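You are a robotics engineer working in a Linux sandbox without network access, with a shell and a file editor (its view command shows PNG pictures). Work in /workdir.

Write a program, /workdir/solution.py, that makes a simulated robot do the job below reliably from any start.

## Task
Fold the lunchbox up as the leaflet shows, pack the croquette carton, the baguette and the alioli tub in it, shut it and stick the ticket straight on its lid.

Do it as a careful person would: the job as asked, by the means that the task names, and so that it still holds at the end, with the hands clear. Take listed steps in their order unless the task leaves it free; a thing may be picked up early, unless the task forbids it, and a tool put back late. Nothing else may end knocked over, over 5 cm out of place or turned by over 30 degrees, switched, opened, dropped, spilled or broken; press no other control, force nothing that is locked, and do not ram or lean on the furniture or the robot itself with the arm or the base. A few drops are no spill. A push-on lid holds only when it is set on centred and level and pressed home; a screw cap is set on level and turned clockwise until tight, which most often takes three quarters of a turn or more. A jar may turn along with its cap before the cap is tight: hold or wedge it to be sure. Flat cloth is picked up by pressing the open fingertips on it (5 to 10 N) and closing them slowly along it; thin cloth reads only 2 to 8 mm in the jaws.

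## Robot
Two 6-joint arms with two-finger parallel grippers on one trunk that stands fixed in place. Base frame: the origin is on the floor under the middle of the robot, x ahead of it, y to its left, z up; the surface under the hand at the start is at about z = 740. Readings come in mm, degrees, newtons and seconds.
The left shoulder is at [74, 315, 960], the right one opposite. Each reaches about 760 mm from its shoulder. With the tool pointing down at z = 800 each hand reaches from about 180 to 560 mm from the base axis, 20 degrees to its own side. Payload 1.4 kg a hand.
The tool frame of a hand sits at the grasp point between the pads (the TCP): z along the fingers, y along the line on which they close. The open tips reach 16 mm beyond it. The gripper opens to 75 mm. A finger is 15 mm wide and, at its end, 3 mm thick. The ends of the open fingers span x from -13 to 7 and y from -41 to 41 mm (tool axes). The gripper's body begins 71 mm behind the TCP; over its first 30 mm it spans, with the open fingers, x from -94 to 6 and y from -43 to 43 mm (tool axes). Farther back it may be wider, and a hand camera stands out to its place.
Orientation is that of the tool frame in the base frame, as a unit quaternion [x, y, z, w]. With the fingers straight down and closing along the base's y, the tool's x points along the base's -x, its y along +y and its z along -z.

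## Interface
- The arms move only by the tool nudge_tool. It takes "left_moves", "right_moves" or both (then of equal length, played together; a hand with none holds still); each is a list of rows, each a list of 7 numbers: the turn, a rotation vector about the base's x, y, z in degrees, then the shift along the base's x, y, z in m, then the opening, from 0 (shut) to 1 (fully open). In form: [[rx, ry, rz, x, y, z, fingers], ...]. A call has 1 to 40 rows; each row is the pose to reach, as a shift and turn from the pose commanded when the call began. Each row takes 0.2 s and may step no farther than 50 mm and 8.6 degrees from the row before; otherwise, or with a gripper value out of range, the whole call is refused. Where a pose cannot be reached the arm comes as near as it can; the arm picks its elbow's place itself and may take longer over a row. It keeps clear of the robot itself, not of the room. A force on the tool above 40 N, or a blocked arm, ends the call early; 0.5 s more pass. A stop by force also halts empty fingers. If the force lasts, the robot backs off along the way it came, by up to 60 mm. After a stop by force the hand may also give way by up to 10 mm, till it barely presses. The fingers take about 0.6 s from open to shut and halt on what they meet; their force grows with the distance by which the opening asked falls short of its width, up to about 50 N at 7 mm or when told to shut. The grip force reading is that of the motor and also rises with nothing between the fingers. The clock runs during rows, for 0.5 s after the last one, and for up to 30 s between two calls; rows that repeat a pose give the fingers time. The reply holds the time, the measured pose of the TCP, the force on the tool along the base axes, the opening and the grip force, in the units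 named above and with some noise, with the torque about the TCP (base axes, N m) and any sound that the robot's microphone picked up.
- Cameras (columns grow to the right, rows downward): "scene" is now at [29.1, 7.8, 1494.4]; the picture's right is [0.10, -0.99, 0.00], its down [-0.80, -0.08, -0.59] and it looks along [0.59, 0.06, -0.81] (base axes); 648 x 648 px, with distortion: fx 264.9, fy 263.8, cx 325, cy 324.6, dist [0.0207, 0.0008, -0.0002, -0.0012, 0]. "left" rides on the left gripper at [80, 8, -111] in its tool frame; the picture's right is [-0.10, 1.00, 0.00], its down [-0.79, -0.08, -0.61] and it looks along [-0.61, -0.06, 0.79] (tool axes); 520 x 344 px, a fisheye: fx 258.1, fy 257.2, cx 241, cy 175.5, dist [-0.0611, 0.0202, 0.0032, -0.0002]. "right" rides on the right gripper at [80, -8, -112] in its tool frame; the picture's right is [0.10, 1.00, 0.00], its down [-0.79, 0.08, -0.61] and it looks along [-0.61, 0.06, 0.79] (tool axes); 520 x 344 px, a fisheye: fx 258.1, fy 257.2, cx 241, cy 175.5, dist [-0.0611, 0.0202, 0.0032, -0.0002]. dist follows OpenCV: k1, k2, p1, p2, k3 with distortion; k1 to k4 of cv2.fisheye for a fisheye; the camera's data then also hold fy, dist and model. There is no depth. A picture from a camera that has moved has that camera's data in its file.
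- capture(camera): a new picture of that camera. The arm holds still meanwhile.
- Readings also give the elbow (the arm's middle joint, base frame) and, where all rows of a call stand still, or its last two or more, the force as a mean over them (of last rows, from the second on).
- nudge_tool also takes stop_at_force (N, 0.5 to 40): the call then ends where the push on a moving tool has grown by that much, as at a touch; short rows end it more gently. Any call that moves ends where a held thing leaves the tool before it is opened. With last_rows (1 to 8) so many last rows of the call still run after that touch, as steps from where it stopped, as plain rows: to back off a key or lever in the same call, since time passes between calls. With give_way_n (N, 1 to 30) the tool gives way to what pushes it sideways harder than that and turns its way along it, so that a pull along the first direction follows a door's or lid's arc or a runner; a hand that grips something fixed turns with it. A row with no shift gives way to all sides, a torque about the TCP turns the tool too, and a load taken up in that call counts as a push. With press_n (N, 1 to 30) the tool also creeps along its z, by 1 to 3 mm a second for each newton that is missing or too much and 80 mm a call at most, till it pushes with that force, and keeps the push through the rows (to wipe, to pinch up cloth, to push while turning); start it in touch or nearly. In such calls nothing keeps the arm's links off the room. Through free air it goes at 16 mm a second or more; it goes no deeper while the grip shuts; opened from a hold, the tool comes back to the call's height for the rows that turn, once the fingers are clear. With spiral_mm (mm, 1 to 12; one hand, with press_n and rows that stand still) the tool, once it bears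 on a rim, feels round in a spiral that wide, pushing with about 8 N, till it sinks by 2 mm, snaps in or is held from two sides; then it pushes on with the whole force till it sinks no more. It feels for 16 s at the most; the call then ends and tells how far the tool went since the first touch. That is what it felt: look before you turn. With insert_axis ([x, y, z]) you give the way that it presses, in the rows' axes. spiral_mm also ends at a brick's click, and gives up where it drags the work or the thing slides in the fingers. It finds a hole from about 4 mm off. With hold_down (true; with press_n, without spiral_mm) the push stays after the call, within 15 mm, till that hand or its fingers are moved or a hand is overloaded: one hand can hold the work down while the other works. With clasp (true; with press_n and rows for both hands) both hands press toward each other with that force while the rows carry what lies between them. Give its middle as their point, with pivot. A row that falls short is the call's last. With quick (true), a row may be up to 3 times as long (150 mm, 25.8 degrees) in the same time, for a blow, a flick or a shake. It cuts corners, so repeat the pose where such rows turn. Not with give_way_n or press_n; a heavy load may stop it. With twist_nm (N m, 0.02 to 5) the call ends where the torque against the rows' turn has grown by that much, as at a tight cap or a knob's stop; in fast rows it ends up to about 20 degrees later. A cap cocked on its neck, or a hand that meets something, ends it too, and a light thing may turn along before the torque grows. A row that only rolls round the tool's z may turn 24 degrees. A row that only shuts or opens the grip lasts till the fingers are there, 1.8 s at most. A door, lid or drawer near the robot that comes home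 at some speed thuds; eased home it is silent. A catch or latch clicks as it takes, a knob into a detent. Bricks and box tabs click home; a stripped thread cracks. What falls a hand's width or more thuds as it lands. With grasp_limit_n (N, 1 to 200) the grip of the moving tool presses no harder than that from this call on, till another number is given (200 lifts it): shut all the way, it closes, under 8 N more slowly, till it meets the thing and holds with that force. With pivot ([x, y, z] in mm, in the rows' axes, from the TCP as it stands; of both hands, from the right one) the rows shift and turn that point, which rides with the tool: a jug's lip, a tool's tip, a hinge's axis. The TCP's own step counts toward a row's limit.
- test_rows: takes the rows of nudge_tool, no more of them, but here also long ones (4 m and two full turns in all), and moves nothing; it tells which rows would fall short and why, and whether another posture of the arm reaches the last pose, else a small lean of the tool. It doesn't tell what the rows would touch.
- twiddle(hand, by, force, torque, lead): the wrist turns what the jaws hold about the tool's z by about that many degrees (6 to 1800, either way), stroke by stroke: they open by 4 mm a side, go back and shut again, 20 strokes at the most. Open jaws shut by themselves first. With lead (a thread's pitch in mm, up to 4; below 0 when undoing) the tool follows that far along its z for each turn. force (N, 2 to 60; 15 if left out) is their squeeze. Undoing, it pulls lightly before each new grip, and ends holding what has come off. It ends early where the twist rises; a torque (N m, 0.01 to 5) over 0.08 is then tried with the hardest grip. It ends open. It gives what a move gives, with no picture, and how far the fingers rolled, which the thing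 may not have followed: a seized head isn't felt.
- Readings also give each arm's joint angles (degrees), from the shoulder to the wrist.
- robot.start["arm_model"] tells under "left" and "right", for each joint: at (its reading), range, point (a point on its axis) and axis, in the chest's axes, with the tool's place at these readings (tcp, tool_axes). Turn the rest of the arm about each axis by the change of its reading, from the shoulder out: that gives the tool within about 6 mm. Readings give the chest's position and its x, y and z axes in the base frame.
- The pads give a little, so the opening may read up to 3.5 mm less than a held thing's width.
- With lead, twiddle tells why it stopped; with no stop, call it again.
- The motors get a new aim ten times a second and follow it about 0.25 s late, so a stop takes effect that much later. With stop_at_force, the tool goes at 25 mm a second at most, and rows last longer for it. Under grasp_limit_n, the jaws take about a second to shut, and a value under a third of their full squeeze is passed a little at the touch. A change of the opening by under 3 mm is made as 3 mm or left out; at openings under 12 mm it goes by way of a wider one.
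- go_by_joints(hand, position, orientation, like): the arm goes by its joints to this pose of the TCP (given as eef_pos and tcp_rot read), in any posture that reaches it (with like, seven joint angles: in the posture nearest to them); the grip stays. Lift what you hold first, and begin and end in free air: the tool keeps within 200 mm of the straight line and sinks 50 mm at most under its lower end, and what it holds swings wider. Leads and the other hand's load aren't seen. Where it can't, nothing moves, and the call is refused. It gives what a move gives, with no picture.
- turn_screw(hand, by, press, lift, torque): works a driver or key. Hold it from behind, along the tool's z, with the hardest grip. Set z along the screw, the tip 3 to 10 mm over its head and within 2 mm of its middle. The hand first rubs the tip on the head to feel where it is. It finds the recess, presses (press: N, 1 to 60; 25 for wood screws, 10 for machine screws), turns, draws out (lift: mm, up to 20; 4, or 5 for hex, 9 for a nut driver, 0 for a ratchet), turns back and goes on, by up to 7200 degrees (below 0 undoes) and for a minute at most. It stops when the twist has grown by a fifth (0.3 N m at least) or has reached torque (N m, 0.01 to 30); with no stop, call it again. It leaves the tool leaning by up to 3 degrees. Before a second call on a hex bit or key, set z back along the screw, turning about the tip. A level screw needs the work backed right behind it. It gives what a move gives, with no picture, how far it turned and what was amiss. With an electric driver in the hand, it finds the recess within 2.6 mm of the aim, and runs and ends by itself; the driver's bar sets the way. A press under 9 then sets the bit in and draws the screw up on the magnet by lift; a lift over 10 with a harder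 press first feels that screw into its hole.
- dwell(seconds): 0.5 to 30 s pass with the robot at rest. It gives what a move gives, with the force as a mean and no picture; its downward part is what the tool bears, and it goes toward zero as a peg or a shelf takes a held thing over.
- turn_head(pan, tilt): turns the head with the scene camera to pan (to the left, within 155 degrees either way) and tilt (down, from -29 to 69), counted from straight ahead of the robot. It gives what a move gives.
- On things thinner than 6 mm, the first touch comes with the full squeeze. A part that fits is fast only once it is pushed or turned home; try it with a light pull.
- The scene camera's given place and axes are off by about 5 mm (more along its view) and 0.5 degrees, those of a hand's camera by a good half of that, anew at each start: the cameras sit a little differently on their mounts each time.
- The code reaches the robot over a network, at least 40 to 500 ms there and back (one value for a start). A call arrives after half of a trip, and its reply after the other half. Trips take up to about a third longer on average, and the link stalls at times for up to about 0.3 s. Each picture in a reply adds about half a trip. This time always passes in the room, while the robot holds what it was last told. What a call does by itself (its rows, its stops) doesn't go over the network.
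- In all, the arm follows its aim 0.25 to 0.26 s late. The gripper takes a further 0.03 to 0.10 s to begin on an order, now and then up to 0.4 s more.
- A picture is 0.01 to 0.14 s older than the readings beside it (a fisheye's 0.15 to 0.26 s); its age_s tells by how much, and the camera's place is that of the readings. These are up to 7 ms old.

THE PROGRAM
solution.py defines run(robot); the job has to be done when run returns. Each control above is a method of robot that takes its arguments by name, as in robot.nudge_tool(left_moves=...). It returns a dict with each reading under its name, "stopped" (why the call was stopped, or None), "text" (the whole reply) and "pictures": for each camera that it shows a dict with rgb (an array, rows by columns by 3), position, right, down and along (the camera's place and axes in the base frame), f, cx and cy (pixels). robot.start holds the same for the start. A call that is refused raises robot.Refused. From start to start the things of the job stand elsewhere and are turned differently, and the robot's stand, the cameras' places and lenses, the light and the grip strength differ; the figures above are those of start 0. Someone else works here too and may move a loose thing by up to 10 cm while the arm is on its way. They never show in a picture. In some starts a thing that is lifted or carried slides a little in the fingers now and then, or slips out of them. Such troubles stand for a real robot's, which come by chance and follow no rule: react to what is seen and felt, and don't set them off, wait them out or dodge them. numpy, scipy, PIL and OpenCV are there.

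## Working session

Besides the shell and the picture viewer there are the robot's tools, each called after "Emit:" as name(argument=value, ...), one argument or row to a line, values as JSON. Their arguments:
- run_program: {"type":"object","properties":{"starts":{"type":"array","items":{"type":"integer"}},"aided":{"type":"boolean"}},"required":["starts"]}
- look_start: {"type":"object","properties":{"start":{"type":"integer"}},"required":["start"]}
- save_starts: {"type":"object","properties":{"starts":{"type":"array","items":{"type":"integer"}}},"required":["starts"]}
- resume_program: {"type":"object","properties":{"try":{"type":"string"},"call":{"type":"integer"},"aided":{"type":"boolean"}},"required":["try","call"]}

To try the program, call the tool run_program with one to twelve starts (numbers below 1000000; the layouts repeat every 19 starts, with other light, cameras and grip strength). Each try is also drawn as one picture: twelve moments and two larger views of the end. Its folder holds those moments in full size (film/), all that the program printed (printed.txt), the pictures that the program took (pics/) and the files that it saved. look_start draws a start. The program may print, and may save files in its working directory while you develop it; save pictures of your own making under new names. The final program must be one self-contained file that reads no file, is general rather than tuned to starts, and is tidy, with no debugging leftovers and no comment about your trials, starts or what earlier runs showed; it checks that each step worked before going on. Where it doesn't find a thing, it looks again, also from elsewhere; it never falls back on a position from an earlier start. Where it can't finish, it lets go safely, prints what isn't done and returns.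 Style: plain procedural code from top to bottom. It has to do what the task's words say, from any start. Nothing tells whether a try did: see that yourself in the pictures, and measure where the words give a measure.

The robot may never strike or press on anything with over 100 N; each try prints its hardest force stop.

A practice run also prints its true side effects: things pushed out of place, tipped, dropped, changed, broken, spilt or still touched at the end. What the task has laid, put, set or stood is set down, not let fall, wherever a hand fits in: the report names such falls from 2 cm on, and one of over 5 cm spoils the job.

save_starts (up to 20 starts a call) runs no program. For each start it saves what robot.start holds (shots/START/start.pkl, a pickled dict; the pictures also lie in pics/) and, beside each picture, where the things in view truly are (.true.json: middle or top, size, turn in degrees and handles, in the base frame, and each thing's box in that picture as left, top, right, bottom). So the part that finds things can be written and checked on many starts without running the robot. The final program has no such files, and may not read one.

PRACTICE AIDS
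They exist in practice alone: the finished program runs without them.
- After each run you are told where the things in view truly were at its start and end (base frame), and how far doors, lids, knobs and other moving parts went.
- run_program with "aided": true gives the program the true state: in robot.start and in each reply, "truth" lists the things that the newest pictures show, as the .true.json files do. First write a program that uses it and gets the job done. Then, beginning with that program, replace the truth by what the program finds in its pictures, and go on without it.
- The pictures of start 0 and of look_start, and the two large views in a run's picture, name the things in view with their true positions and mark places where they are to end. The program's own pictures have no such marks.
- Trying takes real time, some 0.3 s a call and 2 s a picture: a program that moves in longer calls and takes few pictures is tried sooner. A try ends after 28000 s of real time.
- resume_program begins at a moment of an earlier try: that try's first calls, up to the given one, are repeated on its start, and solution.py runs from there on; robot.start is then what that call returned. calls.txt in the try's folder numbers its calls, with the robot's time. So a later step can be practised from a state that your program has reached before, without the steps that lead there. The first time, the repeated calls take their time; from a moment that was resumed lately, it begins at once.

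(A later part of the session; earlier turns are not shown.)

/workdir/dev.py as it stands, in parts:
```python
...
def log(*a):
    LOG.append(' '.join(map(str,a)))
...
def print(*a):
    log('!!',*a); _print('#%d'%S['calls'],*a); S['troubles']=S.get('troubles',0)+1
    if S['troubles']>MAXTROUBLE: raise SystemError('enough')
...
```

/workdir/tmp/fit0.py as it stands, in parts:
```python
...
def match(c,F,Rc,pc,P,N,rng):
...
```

View /workdir/runs/094_start23/film.png

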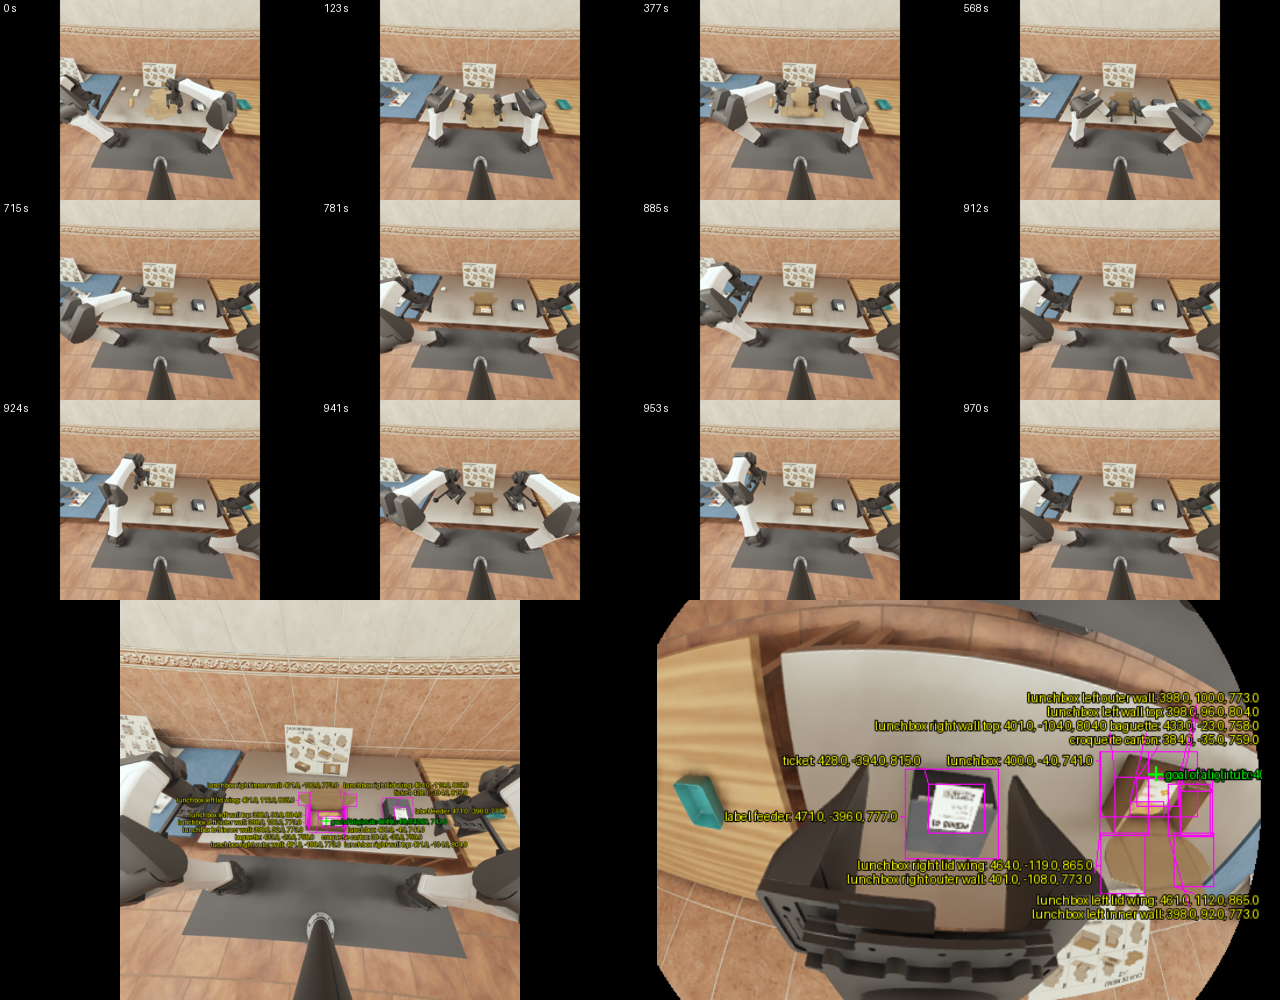

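```bash
cd /workdir && cat > tmp/sl.py <<'E'
import glob,re,sys
tot=0;picks=0
for f in sorted(glob.glob('runs/*/log.txt')):
    L=open(f).read().split('\n'); step=''
    if not any('gripped' in l and ' l [' in l for l in L): continue
    tot+=1; picks+=sum(l.strip().startswith('lifted') and ' l [' in l for l in L)
    for i,l in enumerate(L):
        if l.startswith('====='): step=l[6:36]
        if ('left the tool' in l or ('slipped' in l and 'left the tool' not in L[i-1])) and re.match(r'(3|14|15|16) ',step):
            prev=next((m for m in L[i-1::-1] if m.split() and m.split()[0] in('gripped','lifted','look','above','down','left')),'')
            nxt=next((m for m in L[i:] if m.split() and m.split()[0]=='things'),'')
            print(f[5:-8],step[:22],'|',' '.join(prev.split()[:2]),'|',l.strip()[:32],'|',re.sub(' +',' ',' '.join(re.findall(r'\w{3}\[.*?t\d+',nxt)[:1])))
print(tot,picks)
E
python3 tmp/sl.py; sed -n '/^LOOKS/,$p' src/c_track.py
```

```text
072_start16 3 make room #62 t107 | gripped #92 | >> #93 stopped in row 6 (left ha | 
072_start16 3 make room #62 t107 | lifted #94 | !! make room: the baguette slipp | 
083_start4 14 pack the baguette # | gripped #464 | >> #465 stopped in row 6 (left h | bag[477 373 21] err[ 1.6 -0.8 1. ] z15 t0
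083_start4 14 pack the baguette # | lifted #467 | !! pack the baguette: the baguet | bag[477 373 21] err[ 1.6 -0.8 1. ] z15 t0
086_start12 15 pack the croquette  | lifted #637 | >> #639 stopped in row 1 (left h | cro[411 301 -2] err[-2.3 -1.2 0.5] z16 t0
088_start40 3 make room #62 t115 | gripped #86 | >> #87 stopped in row 5 (left ha | bag[521 316 -70] err[-1.6 -0.7 -0.6] z15 t0
088_start40 3 make room #62 t115 | lifted #89 | !! make room: the baguette slipp | bag[521 316 -70] err[-1.6 -0.7 -0.6] z15 t0
088_start43 14 pack the baguette # | look e30 | >> #499 stopped in row 3 (left h | 
088_start52 3 make room #62 t100 | above #90 | >> #91 stopped in row 4 (left ha | bag[499 313 1] err[-0.5 -1.2 1.6] z15 t0
088_start52 14 pack the baguette # | above #558 | >> #562 stopped in row 4 (left h | cro[630 434 80] err[ 0.3 -2.2 0.3] z16 t0
088_start53 15 pack the croquette  | above #909 | >> #910 stopped in row 4 (left h | cro[684 203 -68] err[-2.7 1.1 -0.3] z16 t0
089_start39 14 pack the baguette # | lifted #558 | >> #560 stopped in row 7 (left h | bag[349 397 -10] err[ 3.1 2.9 -0.7] z11 t143
089_start44 16 pack the alioli tub | gripped #1013 | >> #1014 stopped in row 6 (left  | ali[493 443 0] err[-4. -4.8 -0. ] z22 t0
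089_start44 16 pack the alioli tub | lifted #1016 | !! pack the alioli tub: the alio | ali[493 443 0] err[-4. -4.8 -0. ] z22 t0
089_start58 14 pack the baguette # | gripped #597 | >> #598 stopped in row 5 (left h | bag[349 496 4] err[-0.6 -2.8 1.9] z15 t0
089_start58 14 pack the baguette # | lifted #600 | !! pack the baguette: the baguet | bag[349 496 4] err[-0.6 -2.8 1.9] z15 t0
089_start62 14 pack the baguette # | look e47 | >> #587 stopped in row 2 (left h | cro[653 220 -86] err[-0.7 -2.1 -0.5] z16 t0
092_start38 14 pack the baguette # | gripped #666 | >> #667 stopped in row 4 (left h | bag[417 0 -81] err[0.3 0.6 0.5] z18 t0
092_start38 14 pack the baguette # | gripped #734 | >> #735 stopped in row 5 (left h | 
094_start23 16 pack the alioli tub | look e58 | >> #675 stopped in row 7 (left h | ali[505 260 0] err[-22. 214.2 -0. ] z24 t76
58 317
LOOKS = {"baguette": ("crust", 13.5, 2.6, 0.55), "croquette carton": ("white", 32, 20, 0.89), "alioli tub": ("white", 43, 2, 0.89),
         "ticket": ("white", 75, 20, 0.89)}


def slopes(image):
    return np.array(np.gradient(cv2.GaussianBlur(np.float32(image), (0, 0), 1)))


def match_thing(view, name, middle, reach, yaws, step, raised=0.0):
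    """The place within reach where the picture's slopes follow the thing's outline best, and how well (over 1 is good)."""
    (key, height, power, least), size = LOOKS[name], SIZES[name]
    low, margin = middle[:2] - reach - 72, int(72 / step)
    plan, clear = plan_view(view, key, low, middle[:2] + reach + 73, height + raised, step)
    clear = cv2.erode(clear, np.ones((3, 3)))
    field = slopes(plan) / step
    field *= clear / np.hypot(np.hypot(*field), 0.015)
    cells, best = step * np.moveaxis(np.mgrid[-margin:margin + 1, -margin:margin + 1], 0, -1), (-1, middle)
    for yaw in yaws:
        radius = (np.abs(cells @ turned(yaw)[:2, :2] / size[:2] * 2) ** power).sum(-1) ** (1 / power)
        outline = slopes(np.clip(0.5 + (1 - radius) * size[1] / 2 / step, 0, 1))
        weight = np.hypot(*outline)
        score = sum(cv2.matchTemplate(f, o, cv2.TM_CCORR) for f, o in zip(field, outline))
        score /= least * (0.8 * cv2.matchTemplate(clear, weight, cv2.TM_CCORR) + 0.2 * weight.sum())
        if score.max() > best[0]:
            best = (score.max(), vec(*(low + step * (margin + np.array(np.unravel_index(score.argmax(), score.shape)))), yaw))
    return best


def find_thing(view, name, middle, reach, turn, raised=0.0):
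    turns = np.zeros(1) if name == "alioli tub" else np.linspace(-1, 1, 31)
    place = match_thing(view, name, middle, reach, middle[2] + turn * turns, 2, raised)[1]
    score, place = match_thing(view, name, place, 4, place[2] + 5 * turns[::2], 1, raised)
    probe("match", view["camera"][0], name[:3], "%.2f" % score, place)
    return score, place


def note_thing(name, place):
    if name == "ticket":
        place = vec(*place[:2], wrapped(place[2], 180))
        S["things"]["feeder"] = place + 43 * vec(cos(place[2]), sin(place[2]), 0)
    S["things"][name] = place


def find_things(*names):
    """Looks for the things from the head; for one that is not seen, a hand goes to look from other places."""
    park(*HANDS)
    view = snap("scene")
    for name in names:
        hand = "right" if name == "ticket" else "left"
        middle = vec(500, 270 * SIDE[hand], 0)
        score, place = find_thing(view, name, middle, 350, 90)
        for x, y in ((330, 230), (330, 450), (520, 400), (520, 180), (400, 0)):
            if score > 1:
                break
            lookout = vec(x, y * SIDE[hand], 0)
            go(hand, hover(hand, above(lookout, 260), attitude(180, -10)), way(rows=3))
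            score, place = find_thing(snap("scene"), name, (middle + lookout) / 2, 320, 90)
            if score <= 1:
                score, place = find_thing(snap(hand), name, lookout + (60, 0, 0), 160, 90)
        require(score > 1, "the " + name + " was not found")
        note_thing(name, place)


def spot(hand, name):
    """Looks at the thing once more from close by. Glare may hide it there, so a place that the head has confirmed is not doubted again."""
    before = S["things"][name]
    take(S["robot"].dwell(seconds=0.5))
    for camera in (hand, "scene"):
        view = snap(camera)
        score, place = find_thing(view, name, before, 20, 12)
        if score > 1 and norm(place - before) < 16:
            note_thing(name, place)
            return
        sight = unit(above(before, SIZES[name][2]) - view["pose"][0])
        if score > 0.6 and norm(cross(sight, above(place, 0) - above(before, 0))) < 8:
            return
    if norm((S["doubted"] - before)[:2]) > 10:
        S["doubted"] = before
        raise Trouble("the " + name + " has moved")
```

```bash
cd /workdir && sed -n '1,/^LOOKS/p' src/c_track.py
```

```text
# ---------------------------------------------------------------- following the lunchbox

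def add_rays(view):
    """Gives a view a grid of rays around the lunchbox, with how card-like it is along each and how its light steps between them."""
    eye, axes = view["pose"]
    step = 0.4 if view["camera"] == "scene" else 1.3
    a, b = np.mgrid[-60:60:step, -60:60:step]
    angle = np.hypot(a, b) + 1e-9
    rays = np.stack([a / angle * sin(angle), b / angle * sin(angle), cos(angle)], -1) @ axes.T
    used = norm(cross(rays, at(50, 0, 0) - eye)) < 320
    used[used] = sample(view["hidden"], project(view, eye + 500 * rays[used]), 1) == 0
    rays, index = rays[used], np.cumsum(used).reshape(used.shape) - 1
    pairs = np.concatenate([np.stack([i[:-1], i[1:]])[:, u[:-1] & u[1:]] for i, u in ((index, used), (index.T, used.T))], 1)
    tone, light = (sample(view[key], project(view, eye + 500 * rays)) for key in ("tone", "light"))
    on_card = first_hit(panel_frames(S["box"], S["folds"]), eye, rays)[1] >= 0
    least = np.clip(np.percentile(np.r_[tone[on_card], 0.24], 70) - 0.07, 0.145, 0.22)
    return dict(view, rays=rays, lights=light, pairs=pairs, cardness=np.clip((tone - least) / 0.04, -1, 1),
                contrast=np.minimum(np.abs(light[pairs[0]] - light[pairs[1]]) / 0.6, 1) - 0.2)


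def misfit(views, box, folds):
    """Low when the panels cover all that is card, are evenly lit, and end where the light steps."""
    frames, total = panel_frames(box, folds), 0
    for view in views:
        panel = first_hit(frames, view["pose"][0], view["rays"])[1]
        total -= view["contrast"][np.not_equal(*panel[view["pairs"]])].sum()
        panel, light, cardness = (a[panel >= 0] for a in (panel, view["lights"], view["cardness"]))
        mean = np.bincount(panel, light, 1) / (np.bincount(panel, None, 1) + 1e-9)
        total += (0.75 * np.minimum(np.abs(light - mean[panel]), 0.4) - 0.06 - cardness).sum()
    return total


def place_roughly(views):
    steps = np.r_[np.eye(3), -np.eye(3)] * (1, 1, 0.4)
    least = misfit(views, S["box"], S["folds"])
    for size in (10, 4):
        for _ in range(12):
            scores = [misfit(views, S["box"] + size * step, S["folds"]) for step in steps]
            if min(scores) > least - 10:
                break
            least, S["box"] = min(scores), S["box"] + size * steps[np.argmin(scores)]


def fold_roughly(views, name):
    def score(angle):
        return misfit(views, S["box"], {**S["folds"], name: angle}) + 0.05 * abs(angle - fold(name))

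    top = 45 if name == "base" else 109 if name.endswith(("ear", "wing", "tuck", "inner")) else 91
    bottom = -18 if name == "lid" else 0
    angle = min((fold(name), *range(bottom, top, 6)), key=score)
    S["folds"][name] = min(np.clip(angle + vec(0, -2, 2), bottom, top), key=score)


def fit_box(views, names):
    """Fits the place and the folds to the box's outline, and tells which share of that outline is found."""
    def state(x):
        return box + x[:3], {**folds, **{name: folds[name] + change for name, change in zip(folds, x[3:])}}

    def poses(x):
        return [(p + R @ c[3:], R @ rot(c[:3])) for (p, R), c in zip((v["pose"] for v in views), x[3 + len(folds):].reshape(-1, 6))]

    def errors(x):
        points = box_rims(panel_frames(*state(x)))
        return np.concatenate([box_errors(v, pose, points, m) * v["sharpness"] for v, pose, m in zip(views, poses(x), matches)])

    box, folds = S["box"], S["folds"]
    spread = np.concatenate([(10, 10, 5), [6 if name in names else 0.01 if name in S["locked"] else 2 for name in folds],
                             *[np.repeat((0.02, 0.2) if v["camera"] == "scene" else (0.25, 0.8), 3) for v in views]])
    x = np.zeros(len(spread))
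    for v in views:
        v["sharpness"] = 1 if v["camera"] == "scene" else 0.4
    for reach in (3, 2, 1.5):
        matches = [match_box(v, pose, panel_frames(*state(x)), reach / v["sharpness"]) for v, pose in zip(views, poses(x))]
        x = improve(errors, x, spread, 0.5)
    S["box"], S["folds"] = state(x)
    return (np.abs(errors(x)) < 1).sum() / (20 + sum(m["shown"] for m in matches))


def take_views():
    take(S["robot"].dwell(seconds=0.5))
    return [snap(camera) for camera in ("scene", *HANDS) if camera == "scene" or norm(S[camera]["force"][:3]) < 4]


def fit_views(views, names, rounds):
    """Fits the place and the named folds to the views, and tells which share of the outline is found."""
    views = [add_rays(view) for view in views]
    for count in range(rounds + 1):
        if count:
            place_roughly(views)
        for name in names:
            fold_roughly(views, name)
    return fit_box(views, names)


def accept(share):
    probe("share", round(share, 2))
    require(share > 0.55, "the lunchbox is not where and as it should be")
    S["seen"] = (S["box"], dict(S["folds"]))


def look(*names, leeway=25):
    """Sees where the lunchbox is and how far the named panels are folded. Half folded, it may tip back unless it is held down."""
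    before = S["box"]
    tipping = fold("back") > 15 and fold("right outer") < 80 and all(S[hand]["force"][2] > -4 for hand in HANDS)
    accept(fit_views(take_views(), ("base",) * int(tipping) + names, 1))
    require(norm(S["box"] - before) < leeway, "the lunchbox has moved")


def survey():
    """Looks for the lunchbox afresh, as it was last seen, as it was last folded or tipped back, and from three sides at its folds."""
    names = [name for name in PANELS if name in S["folds"] and name not in S["locked"]]
    box, seen = S["seen"][0], {**S["folds"], **{name: S["seen"][1].get(name, 0.0) for name in names}}
    guesses = [seen, {**S["folds"], **{name: 0.55 * fold(name) for name in names if fold(name) > seen[name] + 10}}]
    if fold("back") > 15 and not S["locked"]:
        guesses += [dict(guesses[1], base=base, back=back) for base, back in ((0, 40), (36, 36), (38, 80))]
    view, fits = snap("scene"), []
    for S["folds"] in guesses:
        S["box"] = box
        fits.append((*search_box(view, 160, 45), S["folds"]))
    fits.sort(key=lambda fit: -fit[0])
    S["box"] = fits[0][1]
    move({hand: [hover(hand, at(-50, SIDE[hand] * 240, 240), attitude(180 - 35 * SIDE[hand], 5))] for hand in HANDS})
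    views, best = take_views(), (0, box, seen)
    for _, S["box"], S["folds"] in fits:
        if best[0] < 0.8:
            best = max(best, (fit_views(views, [name for name in PANELS if name in names or name == "base" and fold(name) > 5], 2), S["box"], S["folds"]), key=lambda fit: fit[0])
            probe("guess", _, best[0])
    share, S["box"], S["folds"] = best
    accept(share)


# ---------------------------------------------------------------- finding the other things

# What sets each off from its ground, how high its outline lies, how square that outline is, and how well it has to match.
LOOKS = {"baguette": ("crust", 13.5, 2.6, 0.55), "croquette carton": ("white", 32, 20, 0.89), "alioli tub": ("white", 43, 2, 0.89),
```

```bash
cd /workdir && cat src/d_tray.py
```

```text
# ---------------------------------------------------------------- folding the tray
# A crease springs back by almost half, so ears are folded right over, and walls are held until the sides lock them.

WALL_SPRING = 0.006


def land(hand, p, R, height=110, approach=12 * UP):
    go(hand, hover(hand, p + height * UP, R, 75), way(p + approach, R, speed=120))
    settle(hand)
    go(hand, way(p, speed=15))


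def anchor(hand, u, v, swing, tilt, press):
    """Holds the lunchbox down with the fingertips."""
    R, place = held(180, swing, tilt), (u, v, 3.7 + 4 * sin(swing))
    go(hand, hover(hand, at(*place) + 100 * UP, R, 10), squeeze=200)
    look()
    go(hand, way(at(*place) + 12 * UP, R, speed=120), way(at(*place), speed=20), way(force=-press * UP, rows=3))
    S["folds"].pop("base", None)
    probe("anchored", hand)


def hold_base(hand, out=58):
    if S["anchor"] != hand:
        if S["anchor"] or in_box(goal_pose(OTHER[hand])[0])[1] * SIDE[hand] > -75:
            stand_by(OTHER[hand])
        anchor(hand, 20, SIDE[hand] * out, 10, -SIDE[hand] * 15, 14)
        S["anchor"] = hand


def stand_by(hand, swing=10):
    if S["anchor"] == hand:
        S["anchor"] = None
    if goal_pose(hand)[0][2] < TABLE + 100:
        lift(hand)
    go(hand, hover(hand, at(-30, SIDE[hand] * 180, 165), held(180, swing)))


def grip_card(hand):
    go(hand, way(gap=0, rows=5), squeeze=200)
    probe("gripped", hand)
    require(0.9 < gap_of(hand) < 7, "the " + hand + " hand missed the card")


def slide_spot(hand):
    """Where a fingertip slides the lunchbox. The farther out that is, the better the box turns with the hands."""
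    v = SIDE[hand] * (135 if fold(hand + " outer") < 12 and fold(hand + " top") < 12 else 70)
    if max(fold("left back ear"), fold("right back ear")) > 30:
        return -10 if fold("front") < 30 else 10, v
    u = np.clip((325 - S["box"][0] + v * sin(S["box"][2])) / cos(S["box"][2]), 0, 105)
    return max(u, 80) if u > 48 else u, v


def slide_box(x, leeway=1.0):
    """Slides the lunchbox under a fingertip of each hand until it lies about square, so far ahead."""
    def over(hand, height, force=(0, 0, 0), **options):
        return dict(hover(hand, at(*spots[hand], height), held(180, swing, -SIDE[hand] * 6), 0), force=vec(*force), **options)

    goal = vec(x, 0, 0) + S["station"]
    for _ in range(5):
        if np.all(np.abs(S["box"] - goal) < leeway * vec(10, 16, 5)):
            return
        swing = 0 if fold("back") < 10 else 14 if fold("back") < 50 else 25
        spots = {hand: slide_spot(hand) for hand in HANDS}
        if S["anchor"]:
            lift(S["anchor"])
        move({hand: [over(hand, 120)] for hand in HANDS}, 200)
        look()
        move({hand: [over(hand, 14, speed=120), over(hand, 3, speed=15), over(hand, 3, -6 * UP, rows=3)] for hand in HANDS})
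        S["anchor"] = None
        S["folds"].pop("base", None)
        spots = {hand: in_box(tip_pose(hand)[0])[:2] for hand in HANDS}
        start, pulls = S["box"], {}
        ways = {hand: [] for hand in HANDS}
        for k in (0.25, 0.5, 0.75, 1):
            S["box"] = start + (goal - start) * k
            for hand in HANDS:
                pulls[hand] = 1.8 * unit(over(hand, 3)["p"] - tip_pose(hand)[0])
                ways[hand].append(over(hand, 3, pulls[hand] - 6 * UP, speed=50))
        for _ in range(3):
            move({hand: w + w[-1:] for hand, w in ways.items()})
            for hand in HANDS:
                pulls[hand] = pulls[hand] + np.clip(0.15 * (goal_pose(hand)[0] - tip_pose(hand)[0]), -2, 2) * (1, 1, 0)
                ways[hand] = [over(hand, 3, pulls[hand] - 6 * UP)]
        probe("slid", *HANDS)
        move({hand: [over(hand, 3, -5 * UP, rows=2), over(hand, 18, speed=50), over(hand, 130)] for hand in HANDS})
        look(leeway=120)
    require(np.all(np.abs(S["box"] - goal) < (leeway + 0.5) * vec(10, 16, 5)), "the lunchbox would not slide into place")


def find_edge(hand, w):
    """Lands beside a flat flap and slides the fingertip along the table against its edge."""
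    inward = along(0, -SIDE[hand], 0)
    land(hand, w["p"] - 10 * inward, w["R"])
    push = 7 * inward - 2 * UP
    brace(OTHER[hand], goal_pose(OTHER[hand])[0], -2 * inward - (22 + S[OTHER[hand]]["force"][2]) * UP)
    go(hand, way(force=-3 * UP, rows=2), way(w["p"], force=push, speed=20), way(force=push, rows=2))
    probe("edge", hand)


def get_under_edge(hand, w):
    """Lets the flap that was lifted by its edge spring back, and takes the fingertip down beside it again."""
    outward = along(0, SIDE[hand], 0)
    p = w["p"] + 14 * outward
    go(hand, way(goal_pose(hand)[0] + 12 * UP + 10 * outward), way(p + 50 * UP, w["R"]), way(p + 8 * UP, speed=80), way(p, speed=20))


def fingertip(hand, u, out, height, push=0.0, press=0.0, gap=75, lean=6, swing=0, finger=1, **options):
    """A way for the outer (1) or inner (-1) fingertip, so far out on the hand's own side of the box."""
    s = SIDE[hand]
    R, lever = held(180, swing, -s * lean), finger * s * gap / 2
    return way(at(u, s * out, height) - lever * R[:, 1], R, gap, along(0, -s * push, -press), lever=lever, **options)


def fold_back_ear(hand):
    def on_ear(angle, radius, push=0.0, below=0.0, speed=35, **options):
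        S["folds"][hand + " back ear"] = angle
        off = 3.0 * (angle > 80)
        height = radius * sin(angle) - 2 * off * min(0, cos(angle)) - below
        return fingertip(hand, 88, 99.8 + radius * cos(angle) + off * sin(angle), height, push, speed=speed, **options)

    slide_box(325)
    go(hand, hover(hand, at(0, SIDE[hand] * 190, 150), held(180), 75))
    anchor(OTHER[hand], 85, -SIDE[hand] * 63, 0, SIDE[hand] * 8, 18)
    if fold(hand + " back ear") < 12:
        find_edge(hand, on_ear(0, 54.7))
        go(hand, *[on_ear(angle, 56.7, push, speed=100) for angle, push in ((10, 7), (25, 7), (40, 6.5), (52, 5.5))])
        probe("lifted", hand)
    get_under_edge(hand, on_ear(17, 57, below=14))
    go(hand, *[on_ear(angle, 57, push, 14) for angle, push in ((19, 2), (26, 4), (38, 3.5), (50, 2.5), (65, 1.5), (80, 1))])
    probe("up", hand)
    go(hand, on_ear(100, 42, 0.5, gap=60, lean=12), on_ear(125, 40, 0.5, press=0.5, gap=40, lean=20),
       on_ear(150, 40, 0.5, press=2, gap=30, lean=26), on_ear(175, 40, press=7, gap=25, lean=28))
    probe("flat", hand)
    go(hand, on_ear(140, 40, gap=30, lean=24), way(on_ear(103, 90, gap=40, lean=15)["p"], speed=100))
    S["folds"][hand + " back ear"] = 92
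    lift(OTHER[hand])
    look(hand + " back ear", leeway=120)


def on_back_ear(hand, angle, press=0.0, moment=0.0, **options):
    """A way for the hand that holds its back ear, with the back wall at that angle."""
    S["folds"]["back"] = angle
    p = at(61.5 + 33 * cos(angle) - 30 * sin(angle), SIDE[hand] * 99.3, 1.5 + 33 * sin(angle) + 30 * cos(angle))
    return way(p, held(180, angle - S[hand]["lag"]), None, -press * UP, along(0, -moment, 0), **options)


def grip_back_ear(hand, lag):
    S[hand]["lag"] = lag
    w = on_back_ear(hand, fold("back"), speed=60)
    go(hand, hover(hand, w["p"] - 90 * w["R"][:, 2], w["R"], 45), way(w["p"] - 40 * w["R"][:, 2], w["R"]))
    settle(hand)
    go(hand, w)
    grip_card(hand)


def spring(angle):
    """The moment with which a wall's crease resists while it is first folded that far."""
    return WALL_SPRING * (angle - max(0.36 * angle, 0.55 * (angle - 8)))


def raise_back_wall(hand, top, press=3.0):
    angles = np.linspace(fold("back"), top, 2 + int(abs(top - fold("back")) / 8))[1:]
    go(hand, *[on_back_ear(hand, angle, press, spring(angle), speed=70) for angle in angles])
    S["folds"].pop("base", None)
    probe("raised", hand)


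def leave_back_ear(hand):
    go(hand, way(gap=30, rows=3), way(goal_pose(hand)[0] + along(-20, 0, 45)), hover(hand, at(-35, SIDE[hand] * 150, 170), held(180, 25)))


def lower_back_wall(hand):
    """Eases the back wall down to where it rests; let go from higher up, the lid would tip the box back."""
    go(hand, *[on_back_ear(hand, angle, 2, WALL_SPRING * (angle - 40), speed=70) for angle in np.arange(38, fold("back"), 11)[::-1]])
    leave_back_ear(hand)
    look("back")


def crease_back_wall():
    slide_box(325)
    stand_by("left", 25)
    grip_back_ear("right", 4)
    raise_back_wall("right", 58)
    grip_back_ear("left", 36)
    S["box"] = vec(400, 0, 0) + S["station"]
    move({hand: [on_back_ear(hand, 58, 2, 0.1, speed=70)] for hand in HANDS})
    probe("carried", "left")
    leave_back_ear("right")
    raise_back_wall("left", 90)
    lower_back_wall("left")


def pinch_front_wall():
    """One left fingertip stands by the crease, the other presses on the wall's edge, and the hand tips over the first."""
    def standing(tilt, width, gap=None, **options):
        turn = swing * max(0, tilt - 10) / (top - 10)
        R = held(90, turn, -tilt)
        return way(foot - width / 2 * R[:, 1] + 4 * sin(turn) * UP, R, gap, -19 * UP, lever=width / 2, **options)

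    rest = fold("front")
    inset, flat = 7 + 63 * (1 - cos(rest)), rest < 5
    foot = at(inset - 61.5, 84, 3)
    start, top, swing = (-1.5, 24, 0) if flat else (0.5, 38, 10 if rest < 15 else 24)
    w = standing(start, 75, rows=4)
    land("left", w["p"], w["R"], min(110, goal_pose("left")[0][2] - TABLE), along(7 - inset, 0, 12 + 63 * sin(rest)))
    go("left", w)
    go("left", standing(start, 70 if rest < 30 else 60, 0, rows=6), squeeze=12 if flat else 8)
    probe("pinched", "left")
    require(gap_of("left") > (50 if rest < 30 else 8), "the fingers missed the front wall's edge")
    width, (p, R) = gap_of("left") + 2, tip_pose("left")
    foot[:2] += 0.7 * (p + width / 2 * R[:, 1] - foot)[:2]
    tilts = [tilt for tilt in (-0.5, 0.5, 1.5, 3, 5, 7.5, *np.arange(11, top, 4.5), top) if flat or tilt >= 5]
    for low, high, squeeze in ((-5, 13, 12 if flat else 8), (13, 25, 8), (25, 90, 6)):
        ways = [standing(tilt, min(gap_of("left") + 2, width - inset * (1 - cos(tilt + rest + 8) / cos(rest + 8)))) for tilt in tilts if low < tilt <= high]
        if ways:
            go("left", *ways, squeeze=squeeze)
            probe("tipped", "left")
    if rest > 30 or rest > 15 and gap_of("left") < 48:
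        go("left", standing(top, 12, rows=5), squeeze=12)
        for squeeze in (18, 26, 34):
            if squeeze == 18 or gap_of("left") > 10:
                go("left", standing(top + 3, 12, rows=4), squeeze=squeeze)
        probe("over", "left")
        go("left", standing(30, 40, 40, speed=60), standing(8, 65, 65, speed=60), squeeze=200)
        S["folds"]["front"] = 70
    elif gap_of("left") > (48 if rest > 15 else 54):
        S["folds"]["front"] = 8 if flat else 20 if rest < 15 else 36
    relax("left")
    p = tip_pose("left")[0]
    go("left", way(p + 3 * UP, gap=75, rows=3), way(p + along(-3, 0, 27), held(90, 5, 10), speed=80),
       way(above(p, 45 + 45 * sin(fold("front")))), squeeze=200)


def crease_front_wall():
    """Raises the front wall pinch by pinch, until the closing fingers can fold it right over."""
    for _ in range(8):
        slide_box(400, 1.6)
        if fold("front") > 30:
            hold_base("right", 80)
        else:
            stand_by("right")
        pinch_front_wall()
        rest = fold("front")
        look(*["front"] * int(rest > 30))
        if rest < 30:
            S["folds"]["front"] = rest
        if fold("front") > 60:
            return


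def fold_front_ear(hand):
    s = SIDE[hand]
    R = held(180 - 80 * s, 10)

    def on_ear(angle, radius, gap, behind=20):
        S["folds"][hand + " front ear"] = max(0, angle)
        wall = -61.5 - 60 * cos(fold("front")) * np.interp(angle, (10, 120), (1, 0.2))
        p = at(wall + radius * sin(angle) - 8 * cos(angle) - gap / 2, s * (99.8 + radius * cos(angle) + behind),
               np.interp(angle, (20, 80), (63 * sin(fold("front")) - 15, 45)))
        return way(p, R, gap, 1.5 * along(cos(angle), -s * sin(angle), 0), speed=45)

    slide_box(368, 1.6)
    hold_base(OTHER[hand])
    p = on_ear(-25, 30, 0)["p"]
    go(hand, hover(hand, p + 82 * UP, R, 0), way(p + 37 * UP, R))
    settle(hand)
    go(hand, way(p, speed=60), on_ear(10, 30, 0), on_ear(35, 30, 22), on_ear(60, 30, 40),
       on_ear(90, 30, 48, 17), on_ear(120, 30, 48, 12), on_ear(140, 38, 44, 6))
    probe("swept", hand)
    p = at(-60, s * 72, 45)
    go(hand, way(p + along(6, 0, 0), gap=26, rows=2), way(p, gap=0, rows=5), squeeze=25)
    probe("clamped", hand)
    S["folds"][hand + " front ear"] = 88
    go(hand, way(p + along(8, 0, 0), gap=38, rows=3), way(p + along(10, s * 10, 35), speed=80),
       way(p + along(10, s * 60, 70), held(180 - 50 * s, 10)), squeeze=200)
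    look(hand + " front ear", "front")


def on_side(hand, outer, curl, length, push=0.0, press=0.0, u=0, below=0.0, speed=45, **options):
    """A way for a fingertip so far along the inner wall, which is curled by so much against the outer wall."""
    S["folds"].update({hand + " outer": outer, hand + " top": curl / 2, hand + " inner": curl / 2})
    lengths, angles = vec(63.1, 6.8, length, 1.5), outer + vec(0, curl / 2, curl, curl - 90)
    return fingertip(hand, u, 103.2 + lengths @ cos(angles), 1.5 + lengths @ sin(angles) - below, push, press, speed=speed, **options)


def crease_side(hand):
    def on_wall(*place, **options):
        return on_side(hand, *place, u=-4, **options)

    slide_box(368, 2)
    hold_base(OTHER[hand])
    go(hand, hover(hand, at(-4, SIDE[hand] * 210, 140), held(180), 75))
    if fold(hand + " outer") + curl_of(hand) < 14:
        find_edge(hand, on_wall(0, 0, 59.2))
        go(hand, *[on_wall(outer, curl, 60, push + S["attempt"]) for outer, curl, push in ((2, 8, 7), (4, 18, 7.5), (6, 30, 7.5), (8, 40, 7), (9, 50, 6), (10, 58, 5))])
        probe("lifted", hand)
        brace(OTHER[hand], at(0, 0, 0))
    get_under_edge(hand, on_wall(0, 17, 61.2, below=15))
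    go(hand, *[on_wall(outer, curl, 61.2, push, below=15, lean=lean) for outer, curl, push, lean in (
        (0, 20, 2, 6), (1, 30, 3.5, 8), (5, 42, 3.5, 12), (12, 48, 3.5, 16), (22, 50, 3, 16), (35, 50, 3, 12), (50, 46, 2.5, 6))])
    probe("up", hand)
    go(hand, on_wall(64, 44, 45, 2), on_wall(76, 44, 42, 2))
    probe("up", hand)
    go(hand, on_wall(55, 30, 50, speed=100), on_wall(38, 20, 61, speed=100), way(on_wall(38, 20, 61)["p"] + along(0, SIDE[hand] * 10, 50)))
    look(hand + " outer", hand + " top")


def hold_walls():
    """The right hand stands the back wall up; the left palm presses the front ear down, and its fingers clamp both left ears."""
    def on_front_ear(angle, press=0.0, height=0.0, **options):
        S["folds"]["front"] = angle
        R, wall = held(180, 51), turned(S["box"][2]) @ rot([0, angle - 90, 0])
        palm, force = R @ (PALM - TIP), wall @ vec(0.2 * press, 0, -press)
        return way(at(-61.5, 99.8, 1.5 + height) + wall @ vec(18, 0, 60) - palm, R, None, force, cross(palm, force) / 1000, **options)

    slide_box(372, 2)
    stand_by("right", 30)
    stand_by("left", 30)
    look("back", "front")
    for _ in range(2):
        if fold("back") - fold("base") < 28:
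            S["folds"]["back"] = max(0, fold("back") - fold("base"))
            grip_back_ear("right", fold("back") - 4)
            raise_back_wall("right", 48)
            lower_back_wall("right")
    grip_back_ear("right", 36)
    raise_back_wall("right", 89, 6)
    w = on_front_ear(fold("front"), height=10)
    go("left", hover("left", w["p"] + along(-20, 0, 95), w["R"], 30), way(w["p"] + along(-10, 0, 55), w["R"]))
    look("front")
    rest = fold("front")
    w = on_front_ear(rest, height=10, speed=60)
    settle("left")
    go("left", w)
    settle("left")
    go("left", on_front_ear(rest, 3, speed=15), *[on_front_ear(angle, 7, speed=12) for angle in np.linspace(rest, 90, 4)], on_front_ear(90, 7, rows=3))
    go("left", dict(on_front_ear(90, 7, rows=5), gap=0), squeeze=200)
    probe("tight", "left")
    require(0.9 < gap_of("left") < 7, "the left hand missed the ears")
    S["box"] = vec(398 + S["station"][0], 0, 0)
    move({"left": [on_front_ear(90, 1, speed=40), on_front_ear(90, 5, rows=3)], "right": [on_back_ear("right", 89, 1, speed=40)]})
    probe("carried", *HANDS)
    leave_back_ear("right")


def astride_side(hand, outer, curl, length, push, press, gap, lean=0, **options):
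    swing = np.interp(curl, (140, 165), (42, 48))
    return on_side(hand, outer, curl, length, push, press, 20, gap=gap, lean=lean, swing=swing, finger=-1, **options)


def roll_side(hand):
    """Stands the outer wall up and rolls the inner wall over the ears."""
    look(hand + " outer", hand + " top", hand + " inner")
    outer, curl = fold(hand + " outer"), curl_of(hand)
    w = astride_side(hand, outer, curl, 26, 0, 0, 0, 18)
    p = w["p"] + along(0, SIDE[hand] * 42, 0)
    go(hand, hover(hand, p + 70 * UP, w["R"], 0), way(p, w["R"], speed=100))
    settle(hand)
    for outer, least, *rest in ((55, 20, 28, 1, 0, 0, 18), (72, 28, 30, 1.5, 0, 0, 14), (88, 40, 32, 2, 1, 20, 8), (90, 65, 33, 1, 2, 45, 3),
                                (90, 90, 34, 0, 3, 60), (90, 115, 35, 0, 4, 54), (90, 140, 36, 0, 4, 38), (90, 150, 44, 0, 3, 36), (90, 158, 52, 0, 3, 32)):
        follow(hand, astride_side(hand, outer, max(curl, least), *rest))
        probe("roll %d" % least, hand)


def latched(hand):
    return fold(hand + " outer") > 74 and curl_of(hand) > 145


def latch_side(hand):
    """Squeezes the rolled side flat, presses it down with the palm until its tabs click home, and tells whether it holds."""
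    def pressing(press, gap):
        return way(gap=gap, force=-press * UP, torque=cross(w["R"] @ (PALM - TIP), -press * UP) / 1000, rows=4)

    w, clicks = dict(astride_side(hand, 90, 180, 48, 0, 1, 10, rows=3), gap=0), S["clicks"]
    go(hand, *[astride_side(hand, 90, curl, 50, 0, 2, gap, rows=2) for curl, gap in ((164, 26), (170, 20), (175, 15), (180, 10))], squeeze=200)
    for _ in range(4):
        go(hand, w, way(force=-UP, rows=2))
        probe("squeezed", hand)
        if gap_of(hand) < 11:
            break
        go(hand, pressing(3, gap_of(hand) + 4))
    flat = 5 < gap_of(hand) < 14
    if flat:
        go(hand, dict(pressing(4, 0), p=w["p"] - 4 * UP), pressing(14, 0), squeeze=8)
    probe("pressed", hand)
    for press in (16, 20, 24):
        if flat and (press == 16 or S["clicks"] == clicks):
            go(hand, pressing(press, 0), pressing(press, 13))
            probe("eased", hand)
            go(hand, dict(pressing(12, 13), rows=1), pressing(12, 0), pressing(press, 0), squeeze=22)
            probe("pressed", hand)
    relax(hand)
    go(hand, way(gap=30, rows=3), way(w["p"] + along(-25, 0, 75)), squeeze=200)
    look(hand + " outer", hand + " inner")
    if not latched(hand):
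        return False
    p = at(-12, SIDE[hand] * 97.5, 68)
    go(hand, way(p + 20 * UP, held(180, 22), 0), way(p + 5 * UP))
    settle(hand)
    go(hand, way(p, speed=15), way(force=-12 * UP, rows=2), way(force=-28 * UP, rows=4))
    probe("tip press", hand)
    go(hand, way(rows=3), way(p + along(-15, 0, 40), held(180, 25)))
    look(hand + " outer")
    return latched(hand)


def let_go(hand, gap, *shifts):
    relax(hand)
    p = tip_pose(hand)[0]
    go(hand, way(gap=gap, rows=3), *[way(p + along(*shift), speed=100) for shift in shifts], squeeze=200)


def hold_right_side():
    p = at(-5, -99.8, 30)
    go("right", hover("right", p + along(-10, 0, 70), held(180, 30), 38), way(p, speed=60), way(gap=0, rows=4), way(force=-6 * UP, rows=2), squeeze=30)


def close_side(hand):
    """Rolls and latches a side, up to three times while the other hand keeps its hold."""
    for _ in range(3):
        roll_side(hand)
        if latch_side(hand):
            final = {hand + " " + name: angle for name, angle in (("outer", 90), ("top", 93), ("inner", 87), ("front ear", 90), ("back ear", 90))}
            S["folds"].update(final, base=0, front=89, back=89)
            S["locked"] += [*final, "base", "front", "back"]
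            return
        print("the " + hand + " side sprang open")
        stand_by(hand, 30)


def close_right_side():
    hold_walls()
    close_side("right")


def close_left_side():
    hold_right_side()
    if goal_pose("left")[0][2] < TABLE + 60:
        let_go("left", 30, (-15, 0, 40), (-25, 0, 100))
    stand_by("left", 30)
    close_side("left")
    let_go("right", 38, (-10, 0, 80))
    move({hand: [hover(hand, at(-60, SIDE[hand] * 200, 200), held(180, 20))] for hand in HANDS})
    look()
```

```bash
cd /workdir && for s in 21 24 26; do python3 tmp/lg.py "094_start$s" 9 14 | cut -c1-170; done; python3 tmp/lg.py 094_start24 11 8 | cut -c1-170; grep -h -B2 -A1 "limit" runs/094*/log.txt | cut -c1-170
```

```text
## 094_start21
===== 9 fold the left front ear #287
look e23 #294 [399,47,-2] moved [11,48,-2] q0.31 | ERR [-24,1,1] base+9 back29 base39 front70
!! fold the left front ear: the lunchbox is not where and as it should be
guess #307 0.090435654 0.8624078624078624 | base31 LBE80 back.
survey e24 #307 [424,57,-5] moved [25,10,-4] q0.86 | ERR [0,0,0] right front ear-10 back30 front66 RFE79
look e25 #312 [423,57,-5] q0.83 | ERR [0,0,0] right front ear-10
slid #316 l [15,141,4]e[6,5,1] r2F[6,4,10] g 0.0 r [9,-136,3]e[1,1,0] r1F[1,3,10] g 0.0 | [19,24,-3] base. front. back. RFE.
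look e26 #321 [392,23,-2] moved [17,23,-2] q0.89 | ERR [-1,-1,0] right front ear-10 back32 front69 RFE79
look e27 #326 [392,23,-2] moved [0,1,0] q0.93 | ERR [0,0,0] right front ear-9
slid #330 l [13,139,4]e[4,3,1] r1F[6,4,10] g 0.0 r [9,-134,3]e[0,2,0] r0F[2,3,10] g 0.0 | [7,9,-1] back. front. RFE.
look e28 #335 [381,8,-1] moved [6,8,-1] q0.93 | ERR [0,-1,0] right front ear-9 back31 front70 RFE80
look e29 #340 [381,8,-1] q0.94 | ERR [0,0,0] right front ear-9
anchored #341 r [18,-62,3]e[-2,-4,-2] r1F[2,1,18] g 9.6 | [1,0,0] back28 RBE81 RFE.
swept #347 l [-64,78,44]e[-6,1,-1] r1F[-3,3,1] g 43.9 | [1,0,0] LFE130 LBE.
## 094_start24
===== 9 fold the left front ear #257
look e17 #264 [395,31,-1] moved [17,32,-2] q0.81 | ERR [-3,0,0] right front ear-12 front+3 back28 base28 front74 RFE86
!! fold the left front ear: the lunchbox has moved
guess #277 0.10556319 0.926006528835691 | front71 LBE81 back.
survey e18 #277 [397,30,-2] moved [2,-1,0] q0.93 | ERR [0,0,0] back27 RFE.
look e19 #282 [396,30,-2] moved [-1,0,0] q0.92 | ERR [0,0,0]
slid #286 l [13,139,3]e[4,3,0] r1F[5,4,12] g 0.0 r [6,-138,1]e[0,0,-2] r1F[2,2,7] g 0.0 | [9,7,0] RFE87 base. back.
look e20 #291 [371,7,0] moved [8,7,0] q0.91 | ERR [-1,0,0] back28 RFE.
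look e21 #296 [371,7,0] q0.91 | ERR [-1,-1,0]
anchored #297 r [16,-61,0]e[-4,-3,-4] r1F[1,1,14] g 9.5 | RBE82 RFE87
swept #303 l [-61,75,44]e[-5,-2,-1] r1F[-2,3,0] g 44.2 | front74 LFE132
clamped #304 l [-61,72,46]e[-1,0,1] r0F[1,-1,0] g 8.1 | front90 LFE172
look e22 #308 [370,7,0] moved [-1,0,0] q0.86 | ERR [-1,0,0] right back ear+10 front72 RBE. RFE. LFE.
## 094_start26
===== 9 fold the left front ear #268
look e17 #275 [397,68,-7] moved [20,46,-4] q0.44 | ERR [-16,2,0] right front ear-8 back-4 base+8 back26 base38 front68
!! fold the left front ear: the lunchbox is not where and as it should be
guess #288 0.07956275 0.9080604534005038 | base32 LBE82 back.
survey e18 #288 [415,78,-11] moved [18,10,-4] q0.91 | ERR [0,0,0] back31 RFE86
look e19 #293 [415,78,-10] q0.94 | ERR [0,0,0]
slid #297 l [13,141,3]e[5,5,0] r2F[4,5,10] g 0.0 r [7,-136,2]e[0,0,-1] r0F[1,4,11] g 0.0 | [12,19,-3] base. front. back. RFE.
look e20 #302 [375,38,-3] moved [10,18,-3] q0.85 | ERR [-1,-1,0] back31 front68 RFE86
look e21 #307 [376,39,-3] moved [1,1,0] q0.91 | ERR [-1,0,0]
anchored #308 r [19,-62,2]e[-1,-4,-2] r1F[1,0,14] g 9.7 | [0,-1,0] back28 RBE81 RFE.
swept #314 l [-65,78,44]e[-8,1,-1] r1F[-4,3,1] g 44.2 | [1,-1,0] LFE132 LBE.
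clamped #315 l [-66,77,46]e[-6,4,1] r1F[3,0,0] g 9.9 | [1,-1,0] front83 LFE171
look e22 #319 [375,37,-2] moved [-1,-1,1] q0.85 | ERR [0,0,0] right back ear+12 front68 LBE84 RFE86 RBE. LFE.
## 094_start24
===== 11 crease the right side #324
look e24 #331 [375,-26,6] moved [4,-32,6] q0.92 | ERR [-1,-1,0] left top-10 left inner+8 back30 base30 front72 LBE81 LI11 LO36 LT11
!! crease the right side: the lunchbox has moved
guess #344 0.10984916 0.9423769507803121 | [0,1,0] LFE87 LI2 LT20 RFE87 back.
survey e25 #344 [376,-25,6] moved [1,1,0] q0.94 | ERR [0,-1,0] left inner+8 left top-9 back29 LI10 LT12 RBE82 LFE. RFE.
look e26 #349 [376,-25,6] q0.95 | ERR [0,-1,0] left top-8 left inner+8
anchored #350 l [16,61,2]e[-4,3,-2] r1F[2,0,20] g 8.7 | LFE80 LI2 LT20 RFE87 base.
edge #358 r [-1,-191,4]e[3,4,0] r2F[0,-8,0] g 75.0 | LI.
    >> #455 stopped in row 4 (right hand): the held thing left the tool; the commanded pose is now the measured one
    >> #457 stopped in row 5 (right hand): the held thing left the tool; the commanded pose is now the measured one
    >> #460 stopped in row 2 (left hand): the force on the tool passed its limit at 40 N (the readings are from after the  [-0.7, 1.4, 6.2] [-1.8, -0.7, 3.6]
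  squeezed  #462 t778 r [ 22 -99  19] e [2.  1.2 2.2] r1 F [1 0 2] g 8.5 | [0.8 1.4 0.6] LI=4 LO=27 LT=18 RI=106 RO=90 RT=74
--
  pinched   #204 t277 l [-89  82   0] e [-3.4 -2.  -2.8] r0 F [-2 -1 21] g 67.7 | [-1.3 -0.8  0.1] front=18
  tipped    #205 t278 l [-87  82   7] e [-0.1 -0.4 -2.8] r1 F [-3  0 18] g 66.8 | [-1.3 -0.8  0.1] front=29
    >> #206 stopped in row 3 (left hand): the force on the tool passed its limit at 40 N (the readings are from after the  [1.9, -1.7, 3.4] [-0.1, 0.3, -0.4]
  tipped    #208 t283 l [-83  82  14] e [-0.1 -0.1 -3.5] r1 F [-3  0 20] g 55.3 | [ 2.7 -0.6 -0. ] front=44
--
  look e16 #257 [385.1  -2.2   1.2] moved [12.9 -2.2  1.2] q0.91 back=33 front=70 | ERR [-0.8  0.5 -0.3]  0.5s
  look e17 #262 [385.2  -2.1   1.2] moved [ 0.1  0.1 -0. ] q0.92 back=33 front=70 | ERR [-0.4  0.6 -0.3]  0.4s
    >> #263 stopped in row 10 (left hand): the force on the tool passed its limit at 40 N (the readings are from after the [-0.7, 1.0, 5.1] [0.8, -1.3, -0.2]
  anchored  #265 t350 l [20 61  2] e [ 0.2  2.8 -2.2] r1 F [ 2 -1 15] g 9.7 | [0.4 0.  0.2] back=25 front=68 LBE=84
```

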